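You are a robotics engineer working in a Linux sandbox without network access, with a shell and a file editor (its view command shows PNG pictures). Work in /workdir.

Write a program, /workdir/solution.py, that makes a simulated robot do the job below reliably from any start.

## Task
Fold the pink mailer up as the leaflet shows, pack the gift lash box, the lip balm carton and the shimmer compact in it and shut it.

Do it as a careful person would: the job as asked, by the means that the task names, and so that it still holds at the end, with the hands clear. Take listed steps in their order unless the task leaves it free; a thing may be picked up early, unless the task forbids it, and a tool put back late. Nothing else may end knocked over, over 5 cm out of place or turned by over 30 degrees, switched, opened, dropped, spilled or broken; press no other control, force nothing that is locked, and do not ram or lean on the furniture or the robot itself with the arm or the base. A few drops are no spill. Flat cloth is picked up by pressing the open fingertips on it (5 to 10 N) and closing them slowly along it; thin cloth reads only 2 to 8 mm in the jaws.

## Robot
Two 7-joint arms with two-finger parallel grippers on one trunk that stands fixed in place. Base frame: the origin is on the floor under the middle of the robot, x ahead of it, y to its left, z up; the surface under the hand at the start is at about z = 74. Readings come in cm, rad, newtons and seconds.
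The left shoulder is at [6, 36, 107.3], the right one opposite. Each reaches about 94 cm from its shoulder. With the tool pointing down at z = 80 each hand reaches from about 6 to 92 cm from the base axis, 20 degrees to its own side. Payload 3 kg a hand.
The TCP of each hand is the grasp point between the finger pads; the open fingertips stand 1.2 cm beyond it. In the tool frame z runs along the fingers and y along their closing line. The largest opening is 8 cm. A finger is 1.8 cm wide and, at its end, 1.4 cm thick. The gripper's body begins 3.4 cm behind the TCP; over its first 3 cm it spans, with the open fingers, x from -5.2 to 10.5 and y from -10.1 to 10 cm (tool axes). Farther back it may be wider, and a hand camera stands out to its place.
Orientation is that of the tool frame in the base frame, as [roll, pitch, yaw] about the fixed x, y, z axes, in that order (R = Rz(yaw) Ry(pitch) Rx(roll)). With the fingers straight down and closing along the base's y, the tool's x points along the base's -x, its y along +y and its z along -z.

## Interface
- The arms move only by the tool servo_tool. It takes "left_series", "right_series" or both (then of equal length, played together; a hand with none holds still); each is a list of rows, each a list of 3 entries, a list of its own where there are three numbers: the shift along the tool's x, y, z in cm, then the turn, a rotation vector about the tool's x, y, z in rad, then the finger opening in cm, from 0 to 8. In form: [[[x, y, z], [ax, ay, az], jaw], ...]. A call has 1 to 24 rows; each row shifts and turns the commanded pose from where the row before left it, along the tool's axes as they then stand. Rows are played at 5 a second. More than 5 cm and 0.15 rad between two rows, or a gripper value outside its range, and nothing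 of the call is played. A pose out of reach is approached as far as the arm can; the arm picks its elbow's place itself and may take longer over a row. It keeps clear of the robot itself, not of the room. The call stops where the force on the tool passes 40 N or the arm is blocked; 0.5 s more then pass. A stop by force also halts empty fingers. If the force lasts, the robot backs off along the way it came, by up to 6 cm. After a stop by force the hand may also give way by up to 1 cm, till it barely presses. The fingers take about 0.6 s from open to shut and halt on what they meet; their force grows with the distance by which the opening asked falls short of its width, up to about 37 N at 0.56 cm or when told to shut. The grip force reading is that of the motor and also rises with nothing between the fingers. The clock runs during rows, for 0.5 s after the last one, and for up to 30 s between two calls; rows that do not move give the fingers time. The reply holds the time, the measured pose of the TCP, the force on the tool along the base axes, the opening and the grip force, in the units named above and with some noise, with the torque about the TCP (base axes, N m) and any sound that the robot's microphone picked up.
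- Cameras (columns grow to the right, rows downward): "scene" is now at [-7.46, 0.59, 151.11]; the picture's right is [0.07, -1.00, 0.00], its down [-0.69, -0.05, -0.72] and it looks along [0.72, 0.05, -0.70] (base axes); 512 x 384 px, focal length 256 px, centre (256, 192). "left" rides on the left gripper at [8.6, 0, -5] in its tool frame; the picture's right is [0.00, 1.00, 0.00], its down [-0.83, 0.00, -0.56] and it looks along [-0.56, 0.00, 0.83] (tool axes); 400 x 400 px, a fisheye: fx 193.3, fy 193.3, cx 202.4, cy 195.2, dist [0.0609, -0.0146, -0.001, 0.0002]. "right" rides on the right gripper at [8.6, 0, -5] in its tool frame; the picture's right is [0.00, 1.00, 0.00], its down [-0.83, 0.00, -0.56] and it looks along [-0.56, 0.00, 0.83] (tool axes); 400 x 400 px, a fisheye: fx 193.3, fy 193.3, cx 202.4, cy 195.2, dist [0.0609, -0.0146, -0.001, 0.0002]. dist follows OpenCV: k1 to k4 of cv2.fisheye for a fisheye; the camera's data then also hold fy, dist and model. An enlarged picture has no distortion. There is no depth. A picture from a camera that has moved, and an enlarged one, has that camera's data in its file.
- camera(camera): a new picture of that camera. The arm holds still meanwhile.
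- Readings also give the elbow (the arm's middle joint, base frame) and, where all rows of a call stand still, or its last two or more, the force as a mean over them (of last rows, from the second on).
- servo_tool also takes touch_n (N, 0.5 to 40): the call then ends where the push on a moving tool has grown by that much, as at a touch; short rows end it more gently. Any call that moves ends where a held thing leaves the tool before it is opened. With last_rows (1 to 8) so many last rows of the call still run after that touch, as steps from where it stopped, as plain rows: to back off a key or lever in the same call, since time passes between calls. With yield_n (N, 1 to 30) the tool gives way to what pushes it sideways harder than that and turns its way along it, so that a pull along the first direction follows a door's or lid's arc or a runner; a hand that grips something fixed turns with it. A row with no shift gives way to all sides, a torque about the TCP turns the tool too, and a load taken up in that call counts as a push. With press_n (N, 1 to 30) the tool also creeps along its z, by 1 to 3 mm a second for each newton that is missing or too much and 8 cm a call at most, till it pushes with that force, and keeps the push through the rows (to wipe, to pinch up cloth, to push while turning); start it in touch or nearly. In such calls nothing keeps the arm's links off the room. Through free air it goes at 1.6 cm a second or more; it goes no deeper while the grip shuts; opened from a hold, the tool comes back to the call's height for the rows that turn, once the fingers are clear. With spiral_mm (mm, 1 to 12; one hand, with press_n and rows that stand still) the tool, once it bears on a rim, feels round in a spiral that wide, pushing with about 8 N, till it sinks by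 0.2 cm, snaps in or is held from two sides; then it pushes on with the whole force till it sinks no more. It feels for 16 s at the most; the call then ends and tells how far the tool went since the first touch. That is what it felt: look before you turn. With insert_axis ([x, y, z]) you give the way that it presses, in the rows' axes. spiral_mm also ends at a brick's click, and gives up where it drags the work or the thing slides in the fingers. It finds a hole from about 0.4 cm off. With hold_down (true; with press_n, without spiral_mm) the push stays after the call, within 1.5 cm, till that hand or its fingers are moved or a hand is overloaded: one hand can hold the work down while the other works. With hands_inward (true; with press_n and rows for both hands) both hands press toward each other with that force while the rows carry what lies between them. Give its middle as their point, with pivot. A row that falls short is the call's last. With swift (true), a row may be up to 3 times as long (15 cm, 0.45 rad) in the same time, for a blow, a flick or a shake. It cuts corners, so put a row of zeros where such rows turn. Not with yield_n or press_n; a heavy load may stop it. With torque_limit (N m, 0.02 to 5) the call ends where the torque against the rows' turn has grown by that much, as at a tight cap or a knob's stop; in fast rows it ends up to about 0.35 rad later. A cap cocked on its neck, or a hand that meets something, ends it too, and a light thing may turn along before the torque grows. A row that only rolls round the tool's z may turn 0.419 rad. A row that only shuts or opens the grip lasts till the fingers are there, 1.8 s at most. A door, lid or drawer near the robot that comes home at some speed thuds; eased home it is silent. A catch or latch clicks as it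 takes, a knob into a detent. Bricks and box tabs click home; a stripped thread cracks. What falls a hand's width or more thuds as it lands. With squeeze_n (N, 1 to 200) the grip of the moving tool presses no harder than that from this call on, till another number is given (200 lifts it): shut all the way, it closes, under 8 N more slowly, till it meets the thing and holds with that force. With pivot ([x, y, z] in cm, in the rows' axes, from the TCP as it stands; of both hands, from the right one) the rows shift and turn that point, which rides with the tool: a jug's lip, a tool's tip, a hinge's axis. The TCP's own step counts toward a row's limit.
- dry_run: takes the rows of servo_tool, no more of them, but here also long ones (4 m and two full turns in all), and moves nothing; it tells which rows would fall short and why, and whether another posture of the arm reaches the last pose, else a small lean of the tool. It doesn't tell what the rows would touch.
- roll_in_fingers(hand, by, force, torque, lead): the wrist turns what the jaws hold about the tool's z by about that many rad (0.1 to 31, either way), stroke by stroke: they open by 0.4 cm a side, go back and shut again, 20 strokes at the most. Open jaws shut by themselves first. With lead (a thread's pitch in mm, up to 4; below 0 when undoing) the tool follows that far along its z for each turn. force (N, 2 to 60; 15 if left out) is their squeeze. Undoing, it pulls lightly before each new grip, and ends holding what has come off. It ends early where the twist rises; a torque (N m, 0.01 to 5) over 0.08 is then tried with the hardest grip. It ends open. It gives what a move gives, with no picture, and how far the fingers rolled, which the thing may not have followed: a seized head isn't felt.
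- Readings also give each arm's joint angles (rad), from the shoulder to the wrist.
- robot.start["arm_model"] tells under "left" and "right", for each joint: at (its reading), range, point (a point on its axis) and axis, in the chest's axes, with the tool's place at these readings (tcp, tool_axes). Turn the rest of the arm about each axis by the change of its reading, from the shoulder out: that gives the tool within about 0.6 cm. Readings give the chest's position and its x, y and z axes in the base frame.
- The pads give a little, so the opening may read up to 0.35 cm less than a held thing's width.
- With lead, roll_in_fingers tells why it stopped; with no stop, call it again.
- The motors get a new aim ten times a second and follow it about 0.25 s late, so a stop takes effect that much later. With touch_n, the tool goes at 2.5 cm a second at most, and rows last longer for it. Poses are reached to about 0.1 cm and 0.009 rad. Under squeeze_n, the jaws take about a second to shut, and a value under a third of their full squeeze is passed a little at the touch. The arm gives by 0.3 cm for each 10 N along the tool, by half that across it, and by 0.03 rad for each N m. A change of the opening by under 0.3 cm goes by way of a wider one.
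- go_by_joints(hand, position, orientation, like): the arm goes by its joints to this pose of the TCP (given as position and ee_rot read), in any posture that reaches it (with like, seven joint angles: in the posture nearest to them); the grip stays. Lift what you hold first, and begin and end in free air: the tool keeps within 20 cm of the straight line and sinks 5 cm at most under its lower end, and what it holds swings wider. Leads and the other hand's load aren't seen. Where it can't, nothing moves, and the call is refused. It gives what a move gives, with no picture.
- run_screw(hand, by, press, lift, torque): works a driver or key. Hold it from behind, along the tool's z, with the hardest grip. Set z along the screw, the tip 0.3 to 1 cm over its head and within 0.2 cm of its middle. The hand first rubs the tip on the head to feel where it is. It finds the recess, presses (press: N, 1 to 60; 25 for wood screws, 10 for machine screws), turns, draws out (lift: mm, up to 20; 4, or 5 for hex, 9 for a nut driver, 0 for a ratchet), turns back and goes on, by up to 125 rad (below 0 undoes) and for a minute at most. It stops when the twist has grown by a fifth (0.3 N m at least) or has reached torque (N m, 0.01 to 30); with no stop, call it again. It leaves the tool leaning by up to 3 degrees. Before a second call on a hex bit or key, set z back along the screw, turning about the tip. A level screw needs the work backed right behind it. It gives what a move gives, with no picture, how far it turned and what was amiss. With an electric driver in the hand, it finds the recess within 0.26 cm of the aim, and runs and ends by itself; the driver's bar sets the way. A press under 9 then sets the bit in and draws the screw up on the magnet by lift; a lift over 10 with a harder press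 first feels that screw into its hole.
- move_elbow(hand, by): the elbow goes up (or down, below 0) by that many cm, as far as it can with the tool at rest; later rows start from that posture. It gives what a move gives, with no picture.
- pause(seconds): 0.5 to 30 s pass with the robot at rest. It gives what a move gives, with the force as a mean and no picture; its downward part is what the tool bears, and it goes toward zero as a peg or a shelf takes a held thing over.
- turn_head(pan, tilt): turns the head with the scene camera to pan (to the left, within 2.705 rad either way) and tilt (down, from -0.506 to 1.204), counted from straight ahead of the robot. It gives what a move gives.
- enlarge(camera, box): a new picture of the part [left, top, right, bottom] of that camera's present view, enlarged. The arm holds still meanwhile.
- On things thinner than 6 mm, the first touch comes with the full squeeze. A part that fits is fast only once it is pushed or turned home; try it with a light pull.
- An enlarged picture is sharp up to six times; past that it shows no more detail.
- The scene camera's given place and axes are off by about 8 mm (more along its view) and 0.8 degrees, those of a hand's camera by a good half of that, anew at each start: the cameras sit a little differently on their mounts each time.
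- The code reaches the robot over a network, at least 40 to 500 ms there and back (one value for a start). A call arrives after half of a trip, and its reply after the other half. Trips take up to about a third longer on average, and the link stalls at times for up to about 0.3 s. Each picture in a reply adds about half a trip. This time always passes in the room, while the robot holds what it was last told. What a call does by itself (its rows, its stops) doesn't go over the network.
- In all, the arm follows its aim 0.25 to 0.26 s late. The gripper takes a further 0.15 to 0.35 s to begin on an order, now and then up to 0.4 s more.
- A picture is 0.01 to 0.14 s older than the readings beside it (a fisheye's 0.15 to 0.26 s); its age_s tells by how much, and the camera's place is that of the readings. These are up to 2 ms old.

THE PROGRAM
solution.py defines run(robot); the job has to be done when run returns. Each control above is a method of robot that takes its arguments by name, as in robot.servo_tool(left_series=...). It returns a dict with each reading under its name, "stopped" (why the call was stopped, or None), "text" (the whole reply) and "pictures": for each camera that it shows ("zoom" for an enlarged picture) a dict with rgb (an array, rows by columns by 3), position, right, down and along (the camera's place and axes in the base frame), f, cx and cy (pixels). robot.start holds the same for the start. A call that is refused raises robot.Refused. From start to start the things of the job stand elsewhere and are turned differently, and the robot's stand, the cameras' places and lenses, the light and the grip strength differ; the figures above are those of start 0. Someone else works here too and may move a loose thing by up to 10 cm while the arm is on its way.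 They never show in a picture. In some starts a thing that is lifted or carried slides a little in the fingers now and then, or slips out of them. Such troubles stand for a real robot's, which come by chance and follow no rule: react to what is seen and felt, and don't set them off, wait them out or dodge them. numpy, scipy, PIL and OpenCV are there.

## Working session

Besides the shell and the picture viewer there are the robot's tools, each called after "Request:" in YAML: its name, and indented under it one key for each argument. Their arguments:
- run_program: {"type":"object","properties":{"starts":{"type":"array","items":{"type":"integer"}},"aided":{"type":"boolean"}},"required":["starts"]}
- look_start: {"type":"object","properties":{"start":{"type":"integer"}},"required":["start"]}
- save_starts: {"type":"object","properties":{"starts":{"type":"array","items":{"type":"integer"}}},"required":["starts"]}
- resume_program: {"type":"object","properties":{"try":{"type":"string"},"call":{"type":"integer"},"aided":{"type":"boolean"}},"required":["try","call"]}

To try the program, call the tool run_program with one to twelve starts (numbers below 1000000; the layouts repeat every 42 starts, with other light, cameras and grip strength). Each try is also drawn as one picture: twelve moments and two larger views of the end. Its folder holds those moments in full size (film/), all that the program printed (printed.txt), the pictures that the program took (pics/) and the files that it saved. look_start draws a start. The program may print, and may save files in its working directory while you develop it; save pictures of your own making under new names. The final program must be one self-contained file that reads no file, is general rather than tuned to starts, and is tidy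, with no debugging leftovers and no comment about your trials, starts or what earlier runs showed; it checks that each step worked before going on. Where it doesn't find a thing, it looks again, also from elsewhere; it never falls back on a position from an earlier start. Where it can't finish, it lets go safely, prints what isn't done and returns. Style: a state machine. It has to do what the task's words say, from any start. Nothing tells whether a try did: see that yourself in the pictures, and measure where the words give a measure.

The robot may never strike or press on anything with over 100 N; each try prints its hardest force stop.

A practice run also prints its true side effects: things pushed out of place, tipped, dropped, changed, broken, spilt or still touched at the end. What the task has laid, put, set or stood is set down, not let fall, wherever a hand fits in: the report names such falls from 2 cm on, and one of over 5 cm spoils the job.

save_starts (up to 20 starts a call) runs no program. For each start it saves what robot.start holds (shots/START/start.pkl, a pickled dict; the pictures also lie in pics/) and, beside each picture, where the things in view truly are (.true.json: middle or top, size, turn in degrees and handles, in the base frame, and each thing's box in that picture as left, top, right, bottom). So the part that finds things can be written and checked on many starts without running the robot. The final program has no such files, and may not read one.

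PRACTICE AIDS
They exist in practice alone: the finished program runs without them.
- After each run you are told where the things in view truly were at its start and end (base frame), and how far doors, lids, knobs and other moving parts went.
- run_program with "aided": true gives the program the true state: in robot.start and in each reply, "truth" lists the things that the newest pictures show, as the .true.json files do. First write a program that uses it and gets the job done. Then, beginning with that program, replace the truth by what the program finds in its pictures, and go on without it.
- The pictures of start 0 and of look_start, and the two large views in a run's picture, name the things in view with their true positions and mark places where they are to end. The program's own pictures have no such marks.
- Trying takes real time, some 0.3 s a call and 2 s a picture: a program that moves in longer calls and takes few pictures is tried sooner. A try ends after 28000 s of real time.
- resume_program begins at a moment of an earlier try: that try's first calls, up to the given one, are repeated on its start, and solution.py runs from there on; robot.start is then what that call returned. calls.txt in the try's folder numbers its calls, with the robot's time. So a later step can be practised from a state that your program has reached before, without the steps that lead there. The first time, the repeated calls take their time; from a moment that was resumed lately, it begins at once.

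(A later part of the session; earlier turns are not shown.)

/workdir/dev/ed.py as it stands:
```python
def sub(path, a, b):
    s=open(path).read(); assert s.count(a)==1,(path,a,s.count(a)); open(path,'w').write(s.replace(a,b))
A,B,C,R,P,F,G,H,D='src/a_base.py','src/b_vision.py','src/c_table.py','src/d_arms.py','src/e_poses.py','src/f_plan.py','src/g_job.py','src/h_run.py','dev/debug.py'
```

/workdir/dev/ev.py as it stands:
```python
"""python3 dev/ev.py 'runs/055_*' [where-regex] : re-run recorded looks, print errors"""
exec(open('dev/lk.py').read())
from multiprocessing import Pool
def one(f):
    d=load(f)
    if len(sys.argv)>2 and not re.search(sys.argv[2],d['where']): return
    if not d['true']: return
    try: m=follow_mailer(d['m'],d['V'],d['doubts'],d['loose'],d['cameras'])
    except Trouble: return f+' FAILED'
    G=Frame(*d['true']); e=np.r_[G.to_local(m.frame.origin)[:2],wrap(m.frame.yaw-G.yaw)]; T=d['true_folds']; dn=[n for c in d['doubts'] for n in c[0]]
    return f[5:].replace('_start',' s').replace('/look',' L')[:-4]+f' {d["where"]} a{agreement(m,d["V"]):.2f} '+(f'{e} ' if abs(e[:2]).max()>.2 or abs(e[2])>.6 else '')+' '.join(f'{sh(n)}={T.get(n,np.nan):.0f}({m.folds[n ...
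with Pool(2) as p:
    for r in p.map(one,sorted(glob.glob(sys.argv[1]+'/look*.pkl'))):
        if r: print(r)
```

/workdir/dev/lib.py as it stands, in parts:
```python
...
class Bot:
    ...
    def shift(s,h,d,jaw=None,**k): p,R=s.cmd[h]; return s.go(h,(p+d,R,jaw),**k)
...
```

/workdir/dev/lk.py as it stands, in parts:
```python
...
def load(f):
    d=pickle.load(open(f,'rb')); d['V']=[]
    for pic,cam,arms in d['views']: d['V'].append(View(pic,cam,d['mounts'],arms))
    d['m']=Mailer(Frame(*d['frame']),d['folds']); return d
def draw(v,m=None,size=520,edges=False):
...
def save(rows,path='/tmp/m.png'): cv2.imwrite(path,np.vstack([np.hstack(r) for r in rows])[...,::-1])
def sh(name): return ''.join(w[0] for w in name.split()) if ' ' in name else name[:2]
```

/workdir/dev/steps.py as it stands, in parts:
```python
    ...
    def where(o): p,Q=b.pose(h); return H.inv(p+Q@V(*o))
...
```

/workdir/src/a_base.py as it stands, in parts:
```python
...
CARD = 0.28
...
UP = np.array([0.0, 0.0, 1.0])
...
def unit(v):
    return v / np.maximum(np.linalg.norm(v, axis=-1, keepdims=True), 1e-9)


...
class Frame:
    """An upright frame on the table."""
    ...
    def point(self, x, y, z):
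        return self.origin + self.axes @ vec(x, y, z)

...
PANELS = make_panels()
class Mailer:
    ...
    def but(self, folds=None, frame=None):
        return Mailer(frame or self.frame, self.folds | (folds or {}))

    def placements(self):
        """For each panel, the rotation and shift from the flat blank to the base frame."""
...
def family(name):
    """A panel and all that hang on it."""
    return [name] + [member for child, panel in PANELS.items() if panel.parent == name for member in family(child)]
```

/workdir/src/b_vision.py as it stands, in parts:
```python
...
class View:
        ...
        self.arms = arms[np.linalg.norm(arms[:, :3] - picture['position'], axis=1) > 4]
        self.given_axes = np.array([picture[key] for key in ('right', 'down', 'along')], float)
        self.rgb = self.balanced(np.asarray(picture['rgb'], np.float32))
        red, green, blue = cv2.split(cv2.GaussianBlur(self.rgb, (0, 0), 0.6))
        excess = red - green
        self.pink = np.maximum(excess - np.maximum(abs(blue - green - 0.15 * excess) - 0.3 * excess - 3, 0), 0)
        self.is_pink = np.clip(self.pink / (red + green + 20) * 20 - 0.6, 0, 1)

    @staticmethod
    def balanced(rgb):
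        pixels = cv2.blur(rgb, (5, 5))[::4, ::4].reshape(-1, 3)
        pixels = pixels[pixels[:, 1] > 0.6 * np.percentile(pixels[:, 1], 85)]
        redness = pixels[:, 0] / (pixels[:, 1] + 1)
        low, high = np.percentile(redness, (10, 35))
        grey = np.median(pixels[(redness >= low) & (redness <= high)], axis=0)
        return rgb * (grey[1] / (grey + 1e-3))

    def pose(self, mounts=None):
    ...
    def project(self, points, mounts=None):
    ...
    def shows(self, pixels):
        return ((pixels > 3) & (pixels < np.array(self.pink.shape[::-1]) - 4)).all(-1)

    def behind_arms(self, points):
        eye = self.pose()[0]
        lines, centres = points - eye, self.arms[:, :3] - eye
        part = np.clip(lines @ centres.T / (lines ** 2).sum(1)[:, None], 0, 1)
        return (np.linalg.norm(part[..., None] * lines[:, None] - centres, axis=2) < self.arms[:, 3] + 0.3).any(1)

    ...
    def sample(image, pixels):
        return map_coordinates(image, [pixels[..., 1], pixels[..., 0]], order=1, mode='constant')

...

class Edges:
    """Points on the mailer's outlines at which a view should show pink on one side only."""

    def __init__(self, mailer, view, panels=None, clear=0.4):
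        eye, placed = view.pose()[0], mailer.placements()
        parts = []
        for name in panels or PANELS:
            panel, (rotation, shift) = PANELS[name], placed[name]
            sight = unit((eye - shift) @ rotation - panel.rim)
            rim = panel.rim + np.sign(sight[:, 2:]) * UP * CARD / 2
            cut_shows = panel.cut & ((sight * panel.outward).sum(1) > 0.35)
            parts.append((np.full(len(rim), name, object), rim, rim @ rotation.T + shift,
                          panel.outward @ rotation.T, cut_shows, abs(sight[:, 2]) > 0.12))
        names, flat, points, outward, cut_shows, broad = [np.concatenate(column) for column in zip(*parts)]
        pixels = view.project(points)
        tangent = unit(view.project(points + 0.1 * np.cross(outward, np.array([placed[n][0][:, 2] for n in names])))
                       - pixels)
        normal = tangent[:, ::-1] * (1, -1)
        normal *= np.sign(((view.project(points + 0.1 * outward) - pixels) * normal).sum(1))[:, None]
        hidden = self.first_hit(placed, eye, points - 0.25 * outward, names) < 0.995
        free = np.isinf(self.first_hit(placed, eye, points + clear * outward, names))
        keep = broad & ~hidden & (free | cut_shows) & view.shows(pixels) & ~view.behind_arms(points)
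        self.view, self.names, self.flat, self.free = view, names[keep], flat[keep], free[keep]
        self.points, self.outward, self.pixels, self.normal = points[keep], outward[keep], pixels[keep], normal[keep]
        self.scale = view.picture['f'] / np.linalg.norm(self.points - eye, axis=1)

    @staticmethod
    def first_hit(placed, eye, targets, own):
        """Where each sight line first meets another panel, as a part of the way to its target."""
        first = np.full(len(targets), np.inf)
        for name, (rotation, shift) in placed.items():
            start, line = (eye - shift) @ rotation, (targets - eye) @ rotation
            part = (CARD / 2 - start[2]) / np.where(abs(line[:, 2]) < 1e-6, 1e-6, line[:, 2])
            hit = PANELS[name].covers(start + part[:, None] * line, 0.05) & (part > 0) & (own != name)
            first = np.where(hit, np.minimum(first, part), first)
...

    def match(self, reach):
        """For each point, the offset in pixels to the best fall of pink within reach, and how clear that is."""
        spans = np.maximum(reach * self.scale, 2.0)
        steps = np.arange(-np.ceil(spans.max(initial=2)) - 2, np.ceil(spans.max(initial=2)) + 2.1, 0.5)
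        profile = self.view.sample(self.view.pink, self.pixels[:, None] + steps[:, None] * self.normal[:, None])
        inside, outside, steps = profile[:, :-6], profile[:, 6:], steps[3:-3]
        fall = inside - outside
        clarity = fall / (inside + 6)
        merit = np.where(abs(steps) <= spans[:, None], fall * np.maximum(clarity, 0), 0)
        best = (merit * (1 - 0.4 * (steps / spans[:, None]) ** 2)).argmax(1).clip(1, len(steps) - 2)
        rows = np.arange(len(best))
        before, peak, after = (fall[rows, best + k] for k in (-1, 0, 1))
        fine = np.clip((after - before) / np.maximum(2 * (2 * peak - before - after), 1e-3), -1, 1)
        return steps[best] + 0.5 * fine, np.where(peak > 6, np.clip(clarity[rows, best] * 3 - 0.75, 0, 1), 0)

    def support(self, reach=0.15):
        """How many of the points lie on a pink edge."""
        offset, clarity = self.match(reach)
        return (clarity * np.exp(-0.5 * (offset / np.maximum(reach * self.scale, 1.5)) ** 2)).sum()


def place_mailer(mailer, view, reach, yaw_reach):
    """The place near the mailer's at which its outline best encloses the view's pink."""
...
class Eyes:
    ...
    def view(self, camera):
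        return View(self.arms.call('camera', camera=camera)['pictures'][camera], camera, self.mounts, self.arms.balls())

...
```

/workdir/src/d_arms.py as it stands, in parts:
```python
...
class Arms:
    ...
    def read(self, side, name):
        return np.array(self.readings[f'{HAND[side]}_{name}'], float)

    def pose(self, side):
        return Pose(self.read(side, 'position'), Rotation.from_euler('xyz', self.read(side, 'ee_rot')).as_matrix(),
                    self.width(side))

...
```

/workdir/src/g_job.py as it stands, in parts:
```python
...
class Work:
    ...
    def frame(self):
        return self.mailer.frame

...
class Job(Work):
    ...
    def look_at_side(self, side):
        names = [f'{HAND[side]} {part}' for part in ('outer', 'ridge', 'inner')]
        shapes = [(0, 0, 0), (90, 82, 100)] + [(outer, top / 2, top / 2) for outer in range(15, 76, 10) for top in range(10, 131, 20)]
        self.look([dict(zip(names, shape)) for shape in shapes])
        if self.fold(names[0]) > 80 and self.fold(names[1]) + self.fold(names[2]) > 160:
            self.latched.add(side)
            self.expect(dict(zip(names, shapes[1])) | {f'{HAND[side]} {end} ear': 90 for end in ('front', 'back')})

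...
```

```bash
cd /workdir && python3 - <<'EOF'
exec(open('dev/lk.py').read())
rows=[]
for f,name,hs in (('runs/055_start1/look09.pkl','right front ear',(0,95)),('runs/055_start7/look08.pkl','left front ear',(-8,88))):
    d=load(f); m=d['m'].but(d['true_folds'],Frame(*d['true']))
    for a in range(-10,111,10):
        E=[Edges(m.but({name:a}),v,[name]) for v in d['V']]; print(a,[(round(e.support(.35),1),len(e.flat)) for e in E])
    row=[]
    for v in d['V'][:1]+[d['V'][1 if name[0]=='r' else 2]]:
        c=v.project(m.frame.point(12 if name[0]=='r' else -12,-3,3)); h=70 if v.camera=='scene' else 60
        img=np.clip(v.rgb,0,255).astype(np.uint8); k=450/(2*h)
        M=np.array([[k,0,(h-c[0])*k],[0,k,(h-c[1])*k]]); img=cv2.warpAffine(img,M,(450,450),flags=cv2.INTER_CUBIC)
        for a,col in zip(hs,((0,255,0),(0,0,255))):
            E=Edges(m.but({name:a}),v,[name])
            for p in E.pixels: cv2.circle(img,tuple(np.int32(M@np.r_[p,1]).tolist()),2,col,-1)
        row.append(img)
    rows+=row
save([rows])
EOF
```

```text
-10 [(np.float64(0.4), 13), (np.float64(0.0), 0), (np.float64(0.0), 0)]
0 [(np.float64(1.2), 11), (np.float64(3.6), 17), (np.float64(0.0), 0)]
10 [(np.float64(0.3), 11), (np.float64(0.7), 17), (np.float64(0.0), 0)]
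20 [(np.float64(0.0), 11), (np.float64(0.0), 17), (np.float64(0.0), 0)]
30 [(np.float64(0.0), 11), (np.float64(0.0), 11), (np.float64(0.0), 0)]
40 [(np.float64(0.0), 11), (np.float64(0.9), 12), (np.float64(0.0), 0)]
50 [(np.float64(0.0), 11), (np.float64(1.0), 12), (np.float64(0.0), 0)]
60 [(np.float64(0.0), 11), (np.float64(0.9), 12), (np.float64(0.0), 0)]
70 [(np.float64(0.0), 11), (np.float64(0.9), 12), (np.float64(0.0), 0)]
80 [(np.float64(1.8), 11), (np.float64(0.8), 12), (np.float64(0.0), 0)]
90 [(np.float64(0.0), 3), (np.float64(0.7), 12), (np.float64(0.0), 0)]
100 [(np.float64(0.0), 0), (np.float64(0.8), 7), (np.float64(0.0), 0)]
110 [(np.float64(0.0), 0), (np.float64(0.7), 7), (np.float64(0.0), 0)]
-10 [(np.float64(2.3), 14), (np.float64(0.0), 0), (np.float64(0.0), 0)]
0 [(np.float64(0.0), 11), (np.float64(0.0), 0), (np.float64(0.0), 17)]
10 [(np.float64(0.0), 11), (np.float64(0.0), 0), (np.float64(0.0), 17)]
20 [(np.float64(0.0), 11), (np.float64(0.0), 0), (np.float64(0.0), 17)]
30 [(np.float64(0.0), 11), (np.float64(0.0), 0), (np.float64(0.7), 14)]
40 [(np.float64(0.1), 11), (np.float64(0.0), 0), (np.float64(0.6), 12)]
50 [(np.float64(0.0), 0), (np.float64(0.0), 0), (np.float64(0.6), 12)]
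60 [(np.float64(0.0), 0), (np.float64(0.0), 0), (np.float64(0.9), 13)]
70 [(np.float64(0.0), 8), (np.float64(0.0), 0), (np.float64(0.8), 13)]
80 [(np.float64(0.0), 10), (np.float64(0.0), 0), (np.float64(0.7), 13)]
90 [(np.float64(3.0), 10), (np.float64(0.0), 0), (np.float64(0.4), 12)]
100 [(np.float64(1.2), 10), (np.float64(0.0), 0), (np.float64(0.4), 7)]
110 [(np.float64(1.1), 11), (np.float64(0.0), 0), (np.float64(0.4), 7)]
```

View /tmp/m.png

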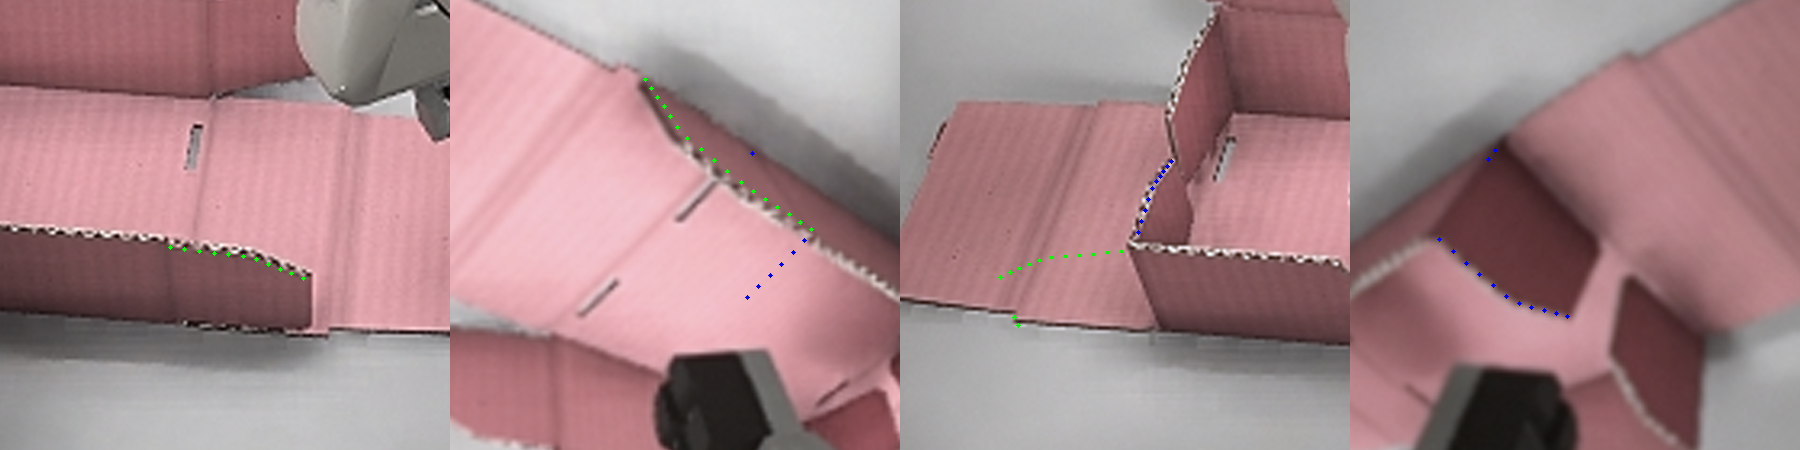

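```bash
cd /workdir && python3 - <<'EOF'
exec(open('dev/ed.py').read())
s=open(B).read(); i=s.index('class Edges:'); j=s.index('    @staticmethod\n    def first_hit')
s=s[:i]+'''class Edges:
    """Points on the mailer's outlines at which a view should show the pink end, or a cut edge as a line across it."""

    def __init__(self, mailer, view, panels=None, clear=0.4):
        eye, placed = view.pose()[0], mailer.placements()
        parts = []
        for name in panels or PANELS:
            panel, (rotation, shift) = PANELS[name], placed[name]
            sight = unit((eye - shift) @ rotation - panel.rim)
            parts.append((np.full(len(sight), name, object), panel.rim, panel.rim @ rotation.T + shift,
                          panel.outward @ rotation.T, np.tile(rotation[:, 2], (len(sight), 1)), sight[:, 2],
                          panel.cut & ((sight * panel.outward).sum(1) > 0.5)))
        names, flat, points, outward, face, facing, cut_shows = [np.concatenate(column) for column in zip(*parts)]
        lift = np.sign(facing)[:, None] * CARD / 2
        hidden = self.first_hit(placed, eye, points + lift * face - 0.1 * outward, names) < 0.995
        free = np.isinf(self.first_hit(placed, eye, points + clear * (outward - 0.5 * np.sign(lift) * face), names))
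        keep = ~hidden & np.where(free, abs(facing) > 0.12, cut_shows)
        flat, points = flat + lift * free[:, None] * UP, points + lift * free[:, None] * face
        pixels = view.project(points)
        normal = unit(view.project(points + 0.1 * np.cross(outward, face)) - pixels)[:, ::-1] * (1, -1)
        normal *= np.where(((view.project(points + 0.1 * outward) - pixels) * normal).sum(1) < 0, -1, 1)[:, None]
        keep &= view.shows(pixels) & ~view.behind_arms(points)
        self.view, self.names, self.flat, self.free = view, names[keep], flat[keep], free[keep]
        self.points, self.outward, self.pixels, self.normal = points[keep], outward[keep], pixels[keep], normal[keep]
        self.scale = view.picture['f'] / np.linalg.norm(self.points - eye, axis=1)

'''+s[j:]
i=s.index('    def match(self, reach):'); j=s.index('    def support(self')
s=s[:i]+'''    def match(self, reach):
        """For each point, the offset in pixels to the best fall or dip of the pink within reach, and how clear it is."""
        spans = np.maximum(reach * self.scale, 2.0)
        steps = np.arange(-np.ceil(spans.max(initial=2)) - 1, np.ceil(spans.max(initial=2)) + 1.1, 0.5)

        def profile(shift):
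            return self.view.sample(self.view.pink,
                                    self.pixels[:, None] + (steps + shift[:, None])[..., None] * self.normal[:, None])

        flank = np.where(self.free, 1.5, 3 + 0.15 * self.scale)
        inside, outside, free = profile(-flank), profile(flank), self.free[:, None]
        level = np.where(free, inside, np.minimum(inside, outside))
        fall = level - np.where(free, outside, profile(0 * flank))
        clarity = fall / (level + 6) * np.where(free, 1, 2)
        merit = np.where(abs(steps) <= spans[:, None], fall * np.maximum(clarity, 0), 0)
        best = (merit * (1 - 0.4 * (steps / spans[:, None]) ** 2)).argmax(1).clip(1, len(steps) - 2)
        rows = np.arange(len(best))
        before, peak, after = (fall[rows, best + k] for k in (-1, 0, 1))
        fine = np.clip((after - before) / np.maximum(2 * (2 * peak - before - after), 1e-3), -1, 1)
        return steps[best] + 0.5 * fine, np.where(peak > 6, np.clip(clarity[rows, best] * 3 - 0.75, 0, 1), 0)

'''+s[j:]
open(B,'w').write(s)
EOF
cat > dev/tab.py <<'EOF'
exec(open('dev/lk.py').read())
f,name,lo,hi,st=sys.argv[1:6]
d=load(f); m=d['m'].but(d['true_folds'],Frame(*d['true'])); print(f,name,d['true_folds'].get(name))
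for k,v in enumerate(d['V']):
    print(' ',v.camera.ljust(5),*[f'{a}:{e.support(.35):.0f}/{len(e.flat)}' for a in range(int(lo),int(hi)+1,int(st)) for e in [Edges(m.but({name:a}),v,family(name))]])
EOF
python3 dev/tab.py runs/055_start1/look09.pkl 'right front ear' -10 110 10; python3 dev/tab.py runs/055_start7/look08.pkl 'left front ear' -10 110 10;  python3 dev/tab.py runs/055_start7/look08.pkl 'left back ear' -10 110 10; python3 dev/tab.py runs/055_start12/look23.pkl 'tuck' 0 80 5;python3 dev/tab.py runs/055_start12/look27.pkl 'lid' 60 100 3
```

```text
runs/055_start1/look09.pkl right front ear -0.0
  scene -10:1/12 0:8/11 10:3/11 20:1/11 30:1/11 40:0/11 50:0/11 60:0/6 70:0/6 80:0/6 90:0/6 100:0/6 110:0/6
  right -10:2/13 0:11/17 10:4/13 20:2/11 30:1/11 40:1/11 50:0/11 60:0/11 70:0/10 80:1/7 90:1/7 100:1/7 110:1/7
  left  -10:0/0 0:0/0 10:0/0 20:0/0 30:0/0 40:0/0 50:0/0 60:0/0 70:0/0 80:0/0 90:0/0 100:0/0 110:0/0
runs/055_start7/look08.pkl left front ear 88.4
  scene -10:1/13 0:0/6 10:0/6 20:0/6 30:0/6 40:0/6 50:1/6 60:1/6 70:1/6 80:3/6 90:5/6 100:2/6 110:1/6
  right -10:0/0 0:0/0 10:0/0 20:0/0 30:0/0 40:0/0 50:0/0 60:0/0 70:0/0 80:0/0 90:0/0 100:0/0 110:0/0
  left  -10:0/12 0:0/17 10:0/15 20:0/11 30:0/11 40:0/11 50:0/11 60:0/11 70:1/12 80:2/7 90:3/7 100:2/8 110:1/8
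runs/055_start7/look08.pkl left back ear None
  scene -10:0/17 0:1/17 10:1/17 20:1/16 30:2/14 40:2/13 50:2/11 60:4/11 70:5/17 80:13/16 90:6/17 100:4/26 110:1/7
  right -10:0/3 0:0/0 10:0/0 20:0/0 30:0/0 40:0/0 50:0/0 60:0/0 70:0/0 80:0/0 90:0/0 100:0/0 110:0/0
  left  -10:0/17 0:1/17 10:2/17 20:2/17 30:4/26 40:8/19 50:0/12 60:0/12 70:0/11 80:13/20 90:10/20 100:9/14 110:9/12
runs/055_start12/look23.pkl tuck None
  scene 0:0/27 5:0/27 10:0/27 15:0/26 20:0/26 25:0/26 30:0/45 35:1/45 40:2/45 45:0/0 50:0/0 55:0/18 60:0/18 65:0/18 70:0/19 75:0/19 80:0/19
  right 0:1/46 5:1/46 10:1/46 15:1/46 20:1/46 25:2/46 30:2/75 35:3/46 40:2/10 45:0/0 50:0/12 55:0/12 60:1/17 65:3/34 70:5/46 75:6/46 80:6/46
  left  0:0/0 5:0/0 10:0/0 15:0/0 20:0/0 25:0/0 30:0/0 35:0/0 40:0/0 45:0/0 50:0/0 55:0/0 60:0/0 65:0/0 70:0/0 75:0/0 80:0/0
runs/055_start12/look27.pkl lid None
  scene 60:18/43 63:18/40 66:18/36 69:16/31 72:14/29 75:37/54 78:32/41 81:30/33 84:30/33 87:30/33 90:30/33 93:32/33 96:31/31 99:31/31
  right 60:3/25 63:2/27 66:2/25 69:1/22 72:1/22 75:1/19 78:2/18 81:1/15 84:7/18 87:8/13 90:7/10 93:7/8 96:7/7 99:7/7
  left  60:2/27 63:2/27 66:2/25 69:1/22 72:2/23 75:1/19 78:1/17 81:1/15 84:8/18 87:8/13 90:7/10 93:7/8 96:7/7 99:6/6
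```

```bash
cd /workdir && python3 - <<'EOF'
exec(open('dev/lk.py').read())
rows=[]
for n,x in ((23,{'tuck':45}),(27,{'lid':91,'tuck':88})):
    d=load(f'runs/055_start12/look{n}.pkl'); m=d['m'].but(d['true_folds'],Frame(*d['true'])).but(x); print({sh(k):v for k,v in m.folds.items()})
    rows.append([draw(v,m,560,True) for v in d['V']])
save(rows)
EOF
```

```text
{'fl': 0.0, 'fr': 86.8, 'ba': 86.0, 'li': 89.8, 'tu': 45, 'rfe': 89.5, 'rbe': 90, 'ro': 90, 'rr': 82, 'ri': 92.6, 'rw': 0.1, 'lfe': 89.5, 'lbe': 89.5, 'lo': 89.5, 'lr': 89.6, 'lw': 1.0}
{'fl': 0.0, 'fr': np.float64(86.37051223512636), 'ba': np.float64(90.18547587500322), 'li': 91.0, 'tu': 88, 'rfe': 89.5, 'rbe': 90, 'ro': 89.6, 'rr': 85.1, 'ri': 94.2, 'rw': 95.7, 'lfe': 89.5, 'lbe': 90, 'lo': 89.6, 'lr': 88.4, 'lw': 94.3}
```

View /tmp/m.png

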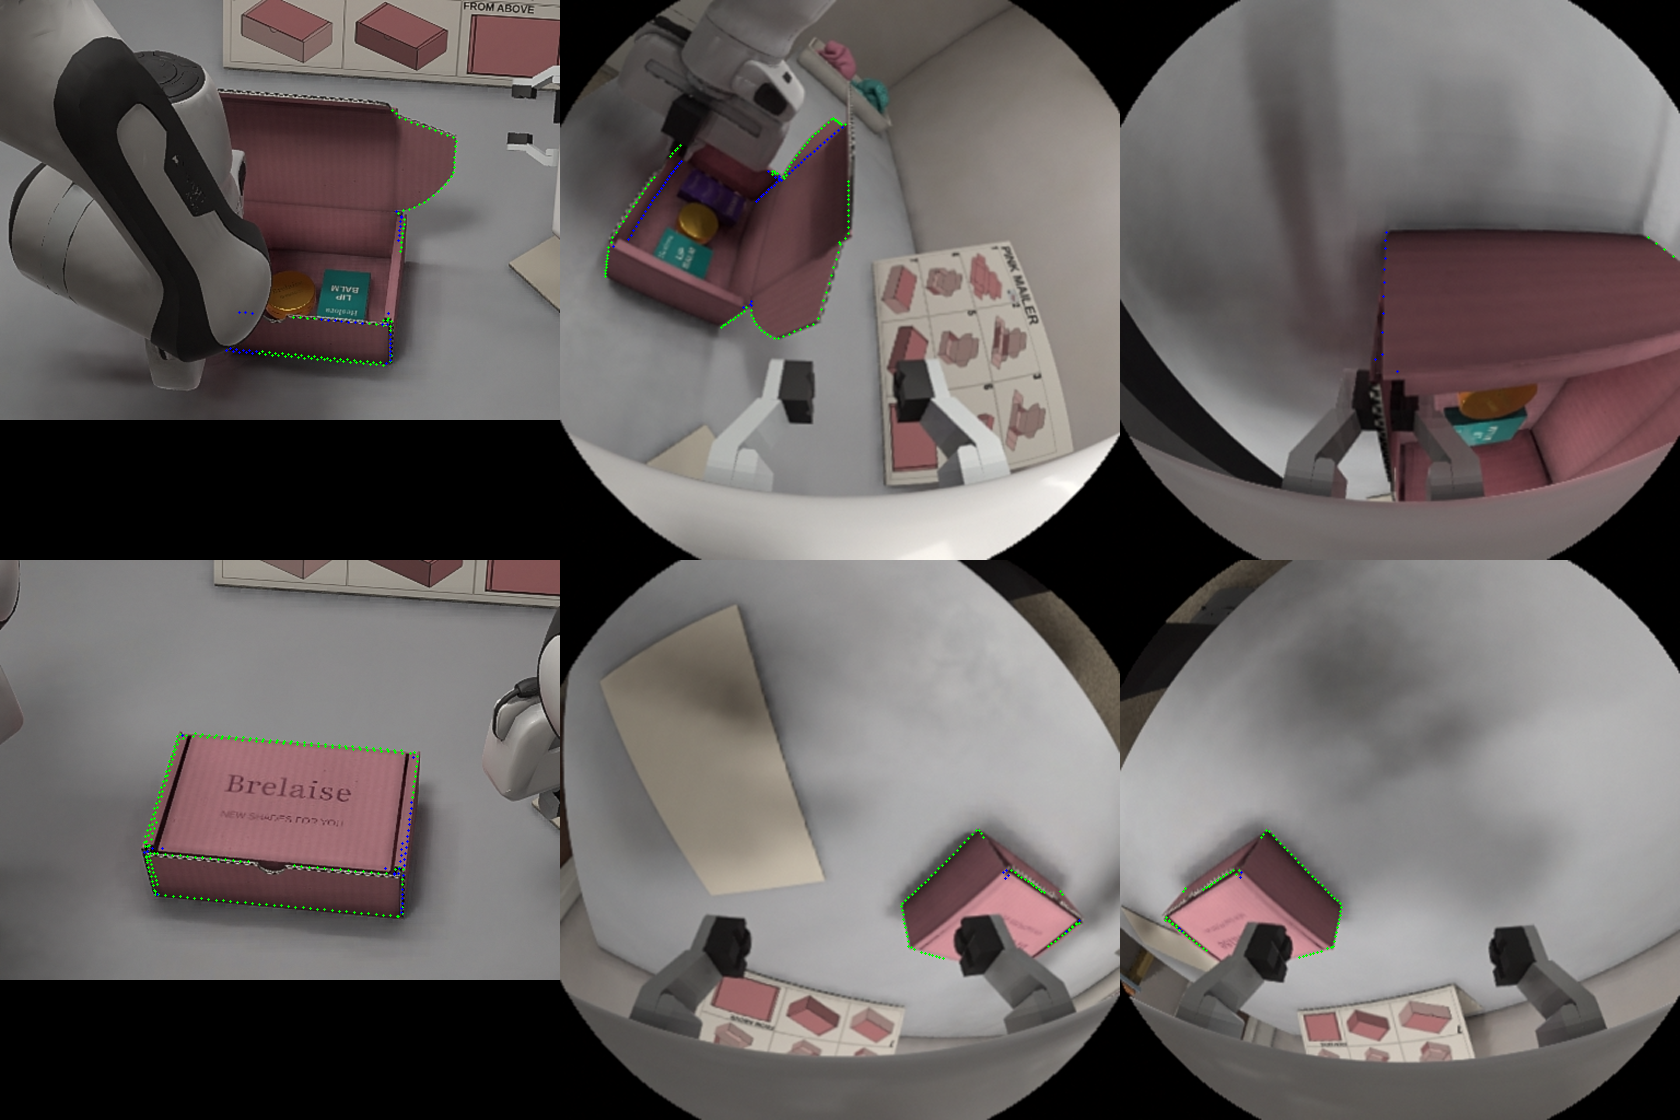

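```bash
cd /workdir && sed -i 's/(90, 82, 100)/(90, 88, 92)/' src/g_job.py && sed -i "s/def sh(name): return .*/def sh(name): return ''.join(w[0] for w in name.split()) if ' ' in name else 'LID' if name == 'lid' else name[:2]/" dev/lk.py dev/debug.py && python3 dev/ev.py 'runs/055_*' | grep '(' | cut -c5-; grep -v '^ *$' runs/055_start12/printed.txt | sed -n '/== fold_front/,/== recover/p' | cut -c1-150 | head -42
```

```text
s1 L02 fold_front a0.87 fr=nan(53)
s1 L03 square_up a0.88 fr=52(52)
s1 L04 fold_back a0.81 ba=140(140)
s1 L05 fold_back a0.82 ba=nan(91) rbe=nan(-23) lbe=-24(-24)
s1 L07 look_at_ears a0.77 lfe=nan(-1) lbe=nan(-24)
s1 L08 look_at_ears a0.74 lfe=88(89) lbe=nan(82)
s1 L09 look_at_ears a0.82 rfe=-0(-1) rbe=nan(-23)
s1 L10 look_at_ears a0.79 rfe=87(86) rbe=nan(84)
s1 L11 look_at_ears a0.79 rfe=87(87) rbe=nan(84)
s1 L12 look_at_side a0.73 ro=nan(87) rr=nan(82) ri=90(106) lfe=88(95)
s1 L13 look_at_ears a0.75 lfe=88(88) lbe=nan(82)
s1 L14 look_at_side a0.69 [0.13 0.1  1.07] lo=nan(87) lr=nan(87) li=89(100)
s1 L18 fold_tuck a0.77 tu=nan(1)
s1 L19 fold_tuck a0.66 tu=nan(45)
s1 L20 fold_wing a0.73 rw=nan(95)
s1 L21 fold_wing a0.70 lw=nan(97)
s1 L23 shut a0.79 LID=nan(113)
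s12 L02 recover a0.91 fr=-0(0) ba=0(-0)
s12 L04 fold_front a0.86 fr=52(52)
s12 L05 square_up a0.81 fr=nan(52)
s12 L06 fold_back a0.78 ba=139(140)
s12 L07 fold_back a0.87 ba=nan(89) rbe=nan(-17) lbe=-19(-19)
s12 L09 look_at_ears a0.77 lfe=nan(-1) lbe=nan(-19)
s12 L10 look_at_ears a0.73 rbe=-19(-23) lfe=88(87) lbe=nan(84)
s12 L12 look_at_ears a0.77 rfe=-0(-1) rbe=nan(-19)
s12 L13 look_at_ears a0.77 rfe=88(86) rbe=nan(80)
s12 L14 look_at_ears a0.77 rfe=88(86) rbe=nan(80)
s12 L15 look_at_side a0.56 ro=nan(88) rr=nan(85) ri=92(105) lfe=87(106)
s12 L16 present a0.68 [0.14 0.45 0.75] lfe=87(79)
s12 L17 look_at_ears a0.68 [0.15 0.46 0.79] lfe=87(79) lbe=nan(82)
s12 L18 look_at_side a0.64 [-0.07  0.24 -0.29] lo=nan(88) lr=nan(86) li=90(98)
s12 L22 fold_tuck a0.76 tu=nan(2)
s12 L23 fold_tuck a0.58 tu=nan(45)
s12 L24 fold_wing a0.63 rw=nan(95)
s12 L25 fold_wing a0.61 lw=nan(95)
s12 L27 shut a0.79 LID=nan(98)
s16 L02 fold_front a0.81 fr=53(53)
s16 L03 square_up a0.89 fr=nan(53)
s16 L04 fold_back a0.80 ba=140(140)
s16 L05 fold_back a0.81 ba=nan(91) rbe=nan(-25) lbe=-25(-25)
s16 L07 look_at_ears a0.74 lfe=nan(-0) lbe=nan(-25)
s16 L08 look_at_ears a0.71 rbe=-25(-29) lfe=87(89) lbe=nan(84)
s16 L10 look_at_ears a0.78 rfe=0(-1) rbe=nan(-24)
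s16 L11 look_at_ears a0.75 rfe=86(86) rbe=nan(81)
s16 L12 look_at_ears a0.75 rfe=86(86) rbe=nan(81)
s16 L13 look_at_side a0.65 rfe=90(85) ro=nan(87) rr=nan(83) ri=92(105) lfe=87(95)
s16 L15 look_at_ears a0.79 lfe=87(88) lbe=nan(85)
s16 L16 look_at_side a0.70 [0.1  0.04 0.67] lo=nan(87) lr=nan(88) li=90(99)
s16 L20 fold_tuck a0.73 tu=nan(1)
s16 L21 fold_tuck a0.61 [ 0.27 -0.16  0.85] tu=nan(45) lw=1(-4)
s16 L22 fold_wing a0.62 rw=nan(96)
s16 L23 fold_wing a0.63 lw=nan(97)
s16 L25 shut a0.79 LID=nan(98)
s7 L02 fold_front a0.90 fr=53(53)
s7 L03 square_up a0.88 fr=53(53)
s7 L04 fold_back a0.75 ba=140(139)
s7 L05 fold_back a0.80 ba=nan(91) rbe=nan(-26) lbe=-24(-24)
s7 L07 look_at_ears a0.74 lfe=nan(-1) lbe=nan(-24)
s7 L08 look_at_ears a0.74 lfe=88(88) lbe=nan(83)
s7 L09 look_at_ears a0.83 rfe=-0(-1) rbe=nan(-27)
s7 L10 look_at_ears a0.82 rfe=86(87) rbe=nan(84) lfe=88(92)
s7 L11 look_at_ears a0.82 rfe=86(86) rbe=nan(84) lfe=88(92)
s7 L12 look_at_side a0.71 rfe=90(84) ro=nan(86) rr=nan(83) ri=91(105) lfe=88(93)
s7 L13 look_at_ears a0.78 lfe=88(89) lbe=nan(83)
s7 L14 look_at_side a0.69 [0.15 0.02 0.77] lo=nan(87) lr=nan(87) li=90(100)
s7 L18 fold_tuck a0.75 tu=nan(2)
s7 L19 fold_tuck a0.54 tu=nan(45)
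s7 L20 fold_wing a0.71 rw=nan(97)
s7 L21 fold_wing a0.63 lw=nan(96)
s7 L23 shut a0.79 LID=nan(110)
== fold_front [] #17 t28
. #18 step_aside:1089 l e[-0.07  0.02  0.04] 0d F[-0.  0.  0.] w7.98/0
. #19 step_aside:1089 r e[0.08 0.14 0.2 ] 0d F[0. 0. 1.] w8.01/0
. #22 fold_front:1205 r e[ 0.   -0.01  0.05] 0d F[0. 0. 1.] w8.01/0
. #23 fold_front:1206 l e[-0.06  0.03  0.08] 0d F[ 0.  0. -0.] w2.03/0
L1 #26 t48 fold_front a0.65 1s (53.1,27.4,-148.7) err[ 0.01  0.01 -0.03] 
. #27 rest_on:724 r e[-0.02 -0.07 -0.12] 0d F[ 0. -0. -1.] w8.01/0
. #28 rest_on:725 r e[ 0.12 -0.09  0.36] 0d F[-1. -1.  6.] w8.00/0
. #29 bear:718 r e[0.26 0.07 0.94] 0d F[-1. -1. 15.] w8.00/0
. #30 bear:718 r e[0.32 0.13 1.13] 0d F[ 1.  3. 17.] w8.00/0
. #31 lift_front:1225 l e[-0.08  0.04  0.15] 0d F[-1.  0.  0.] w2.03/0
. #32 lift_front:1226 l e[-0.03  0.01  0.05] 0d F[ 0. -0. -0.] w2.03/0
. #33 lift_front:1228 l e[-0.11  0.07  0.09] 0d F[-0.  0.  0.] w2.03/0
  #34 STOP stopped in row 7 (right hand): the force on the tool passed its limit at 40 N (the readings are from after the
. #34 lift_front:1230 l e[-0.22  0.16  0.03] 0d F[-0.  1.  1.] w2.03/0
Could not fold up the front wall: a move was stopped (stopped in row 7 (right hand): the force on the tool passed its limit at 40 N (the readings are 
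== recover [] #34 t62
== fold_front [] #47 t87
. #48 step_aside:1089 l e[-0.09  0.09  0.05] 0d F[ 1.  0. -1.] w8.00/0
. #49 step_aside:1089 r e[0.17 0.1  0.06] 0d F[-0.  0.  0.] w8.01/0
. #52 fold_front:1205 r e[0.13 0.04 0.07] 0d F[-0.  0. -1.] w8.01/0
. #53 fold_front:1206 l e[-0.11  0.02 -0.04] 0d F[ 0. -0.  0.] w2.05/0
L3 #56 t108 fold_front a0.66 1s (53.2,27.3,-148.6) err[-0.01  0.03 -0.17] 
. #57 rest_on:724 r e[0.11 0.11 0.12] 0d F[-0.  0.  0.] w8.01/0
. #58 rest_on:725 r e[0.09 0.02 0.35] 0d F[-0.  1.  4.] w8.01/0
. #59 bear:718 r e[0.21 0.13 0.93] 0d F[ 1.  3. 13.] w8.00/0
. #60 bear:718 r e[0.24 0.11 1.19] 0d F[-2. -2. 19.] w8.00/0
. #61 lift_front:1225 l e[-0.11  0.01  0.03] 0d F[ 0. -0.  1.] w2.05/0
. #62 lift_front:1226 l e[-0.05  0.08  0.03] 0d F[ 0. -0. -0.] w2.05/0
. #63 lift_front:1228 l e[-0.03  0.1   0.05] 0d F[ 0.  0. -0.] w2.05/0
. #64 lift_front:1230 l e[-0.21  0.3   0.04] 0d F[-5.  4.  0.] w2.04/1
. #65 lift_front:1230 l e[-0.23  0.33  0.02] 0d F[-4.  7.  1.] w2.02/0
. #66 lift_front:1237 l e[-0.2   0.26 -0.04] 0d F[-2.  2. -2.] w2.03/0
. #68 lift_front:1245 l e[0.   0.21 0.03] 0d F[-2.  5. -1.] w2.06/1
. #69 lift_front:1252 l e[-0.08  0.24  0.05] 0d F[-2.  4. -0.] w2.01/0
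. #71 lift_front:1254 l e[-0.05  0.04  0.07] 0d F[-1.  0.  0.] w2.02/0
. #72 lift_front:1255 l e[ 0.15  0.04 -0.18] 0d F[-0. -0.  1.] w2.02/0
. #73 withdraw:1085 l e[-0.06  0.   -0.06] 0d F[ 1. -1. -0.] w7.97/0
. #74 fold_front:1214 r e[0.02 0.   0.08] 0d F[0. 0. 0.] w8.01/0
. #75 fold_front:1215 r e[0.06 0.06 0.07] 0d F[-0.  0.  0.] w8.01/0
. #76 withdraw:1085 r e[ 0.05 -0.01  0.07] 0d F[ 0.  1. -1.] w8.01/0
L4 #80 t155 fold_front a0.81 1s (53.2,27.1,-149.0) err[ 0.02  0.02 -0.12] fr=52
```

```bash
cd /workdir && python3 - <<'EOF'
exec(open('dev/lk.py').read())
rows=[]
for f,x in (('1/look14',{'left outer':90,'left ridge':89,'left back ear':90}),('12/look16',{})):
    d=load(f'runs/055_start{f}.pkl'); m=d['m'].but(d['true_folds'],Frame(*d['true'])).but(x); print({sh(k):round(v) for k,v in m.folds.items()})
    rows.append([draw(v,m,600,True) for v in d['V']])
save(rows)
EOF
```

```text
{'fl': 0, 'fr': 86, 'ba': 86, 'LID': 0, 'tu': 0, 'rfe': 90, 'rbe': 90, 'ro': 90, 'rr': 88, 'ri': 91, 'rw': 0, 'lfe': 90, 'lbe': 90, 'lo': 90, 'lr': 89, 'li': 89, 'lw': 1}
{'fl': 0, 'fr': 84, 'ba': 85, 'LID': 2, 'tu': 0, 'rfe': 90, 'rbe': 90, 'ro': 90, 'rr': 87, 'ri': 93, 'rw': 0, 'lfe': 87, 'lbe': 84, 'lo': 0, 'lr': 0, 'li': 0, 'lw': 1}
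```

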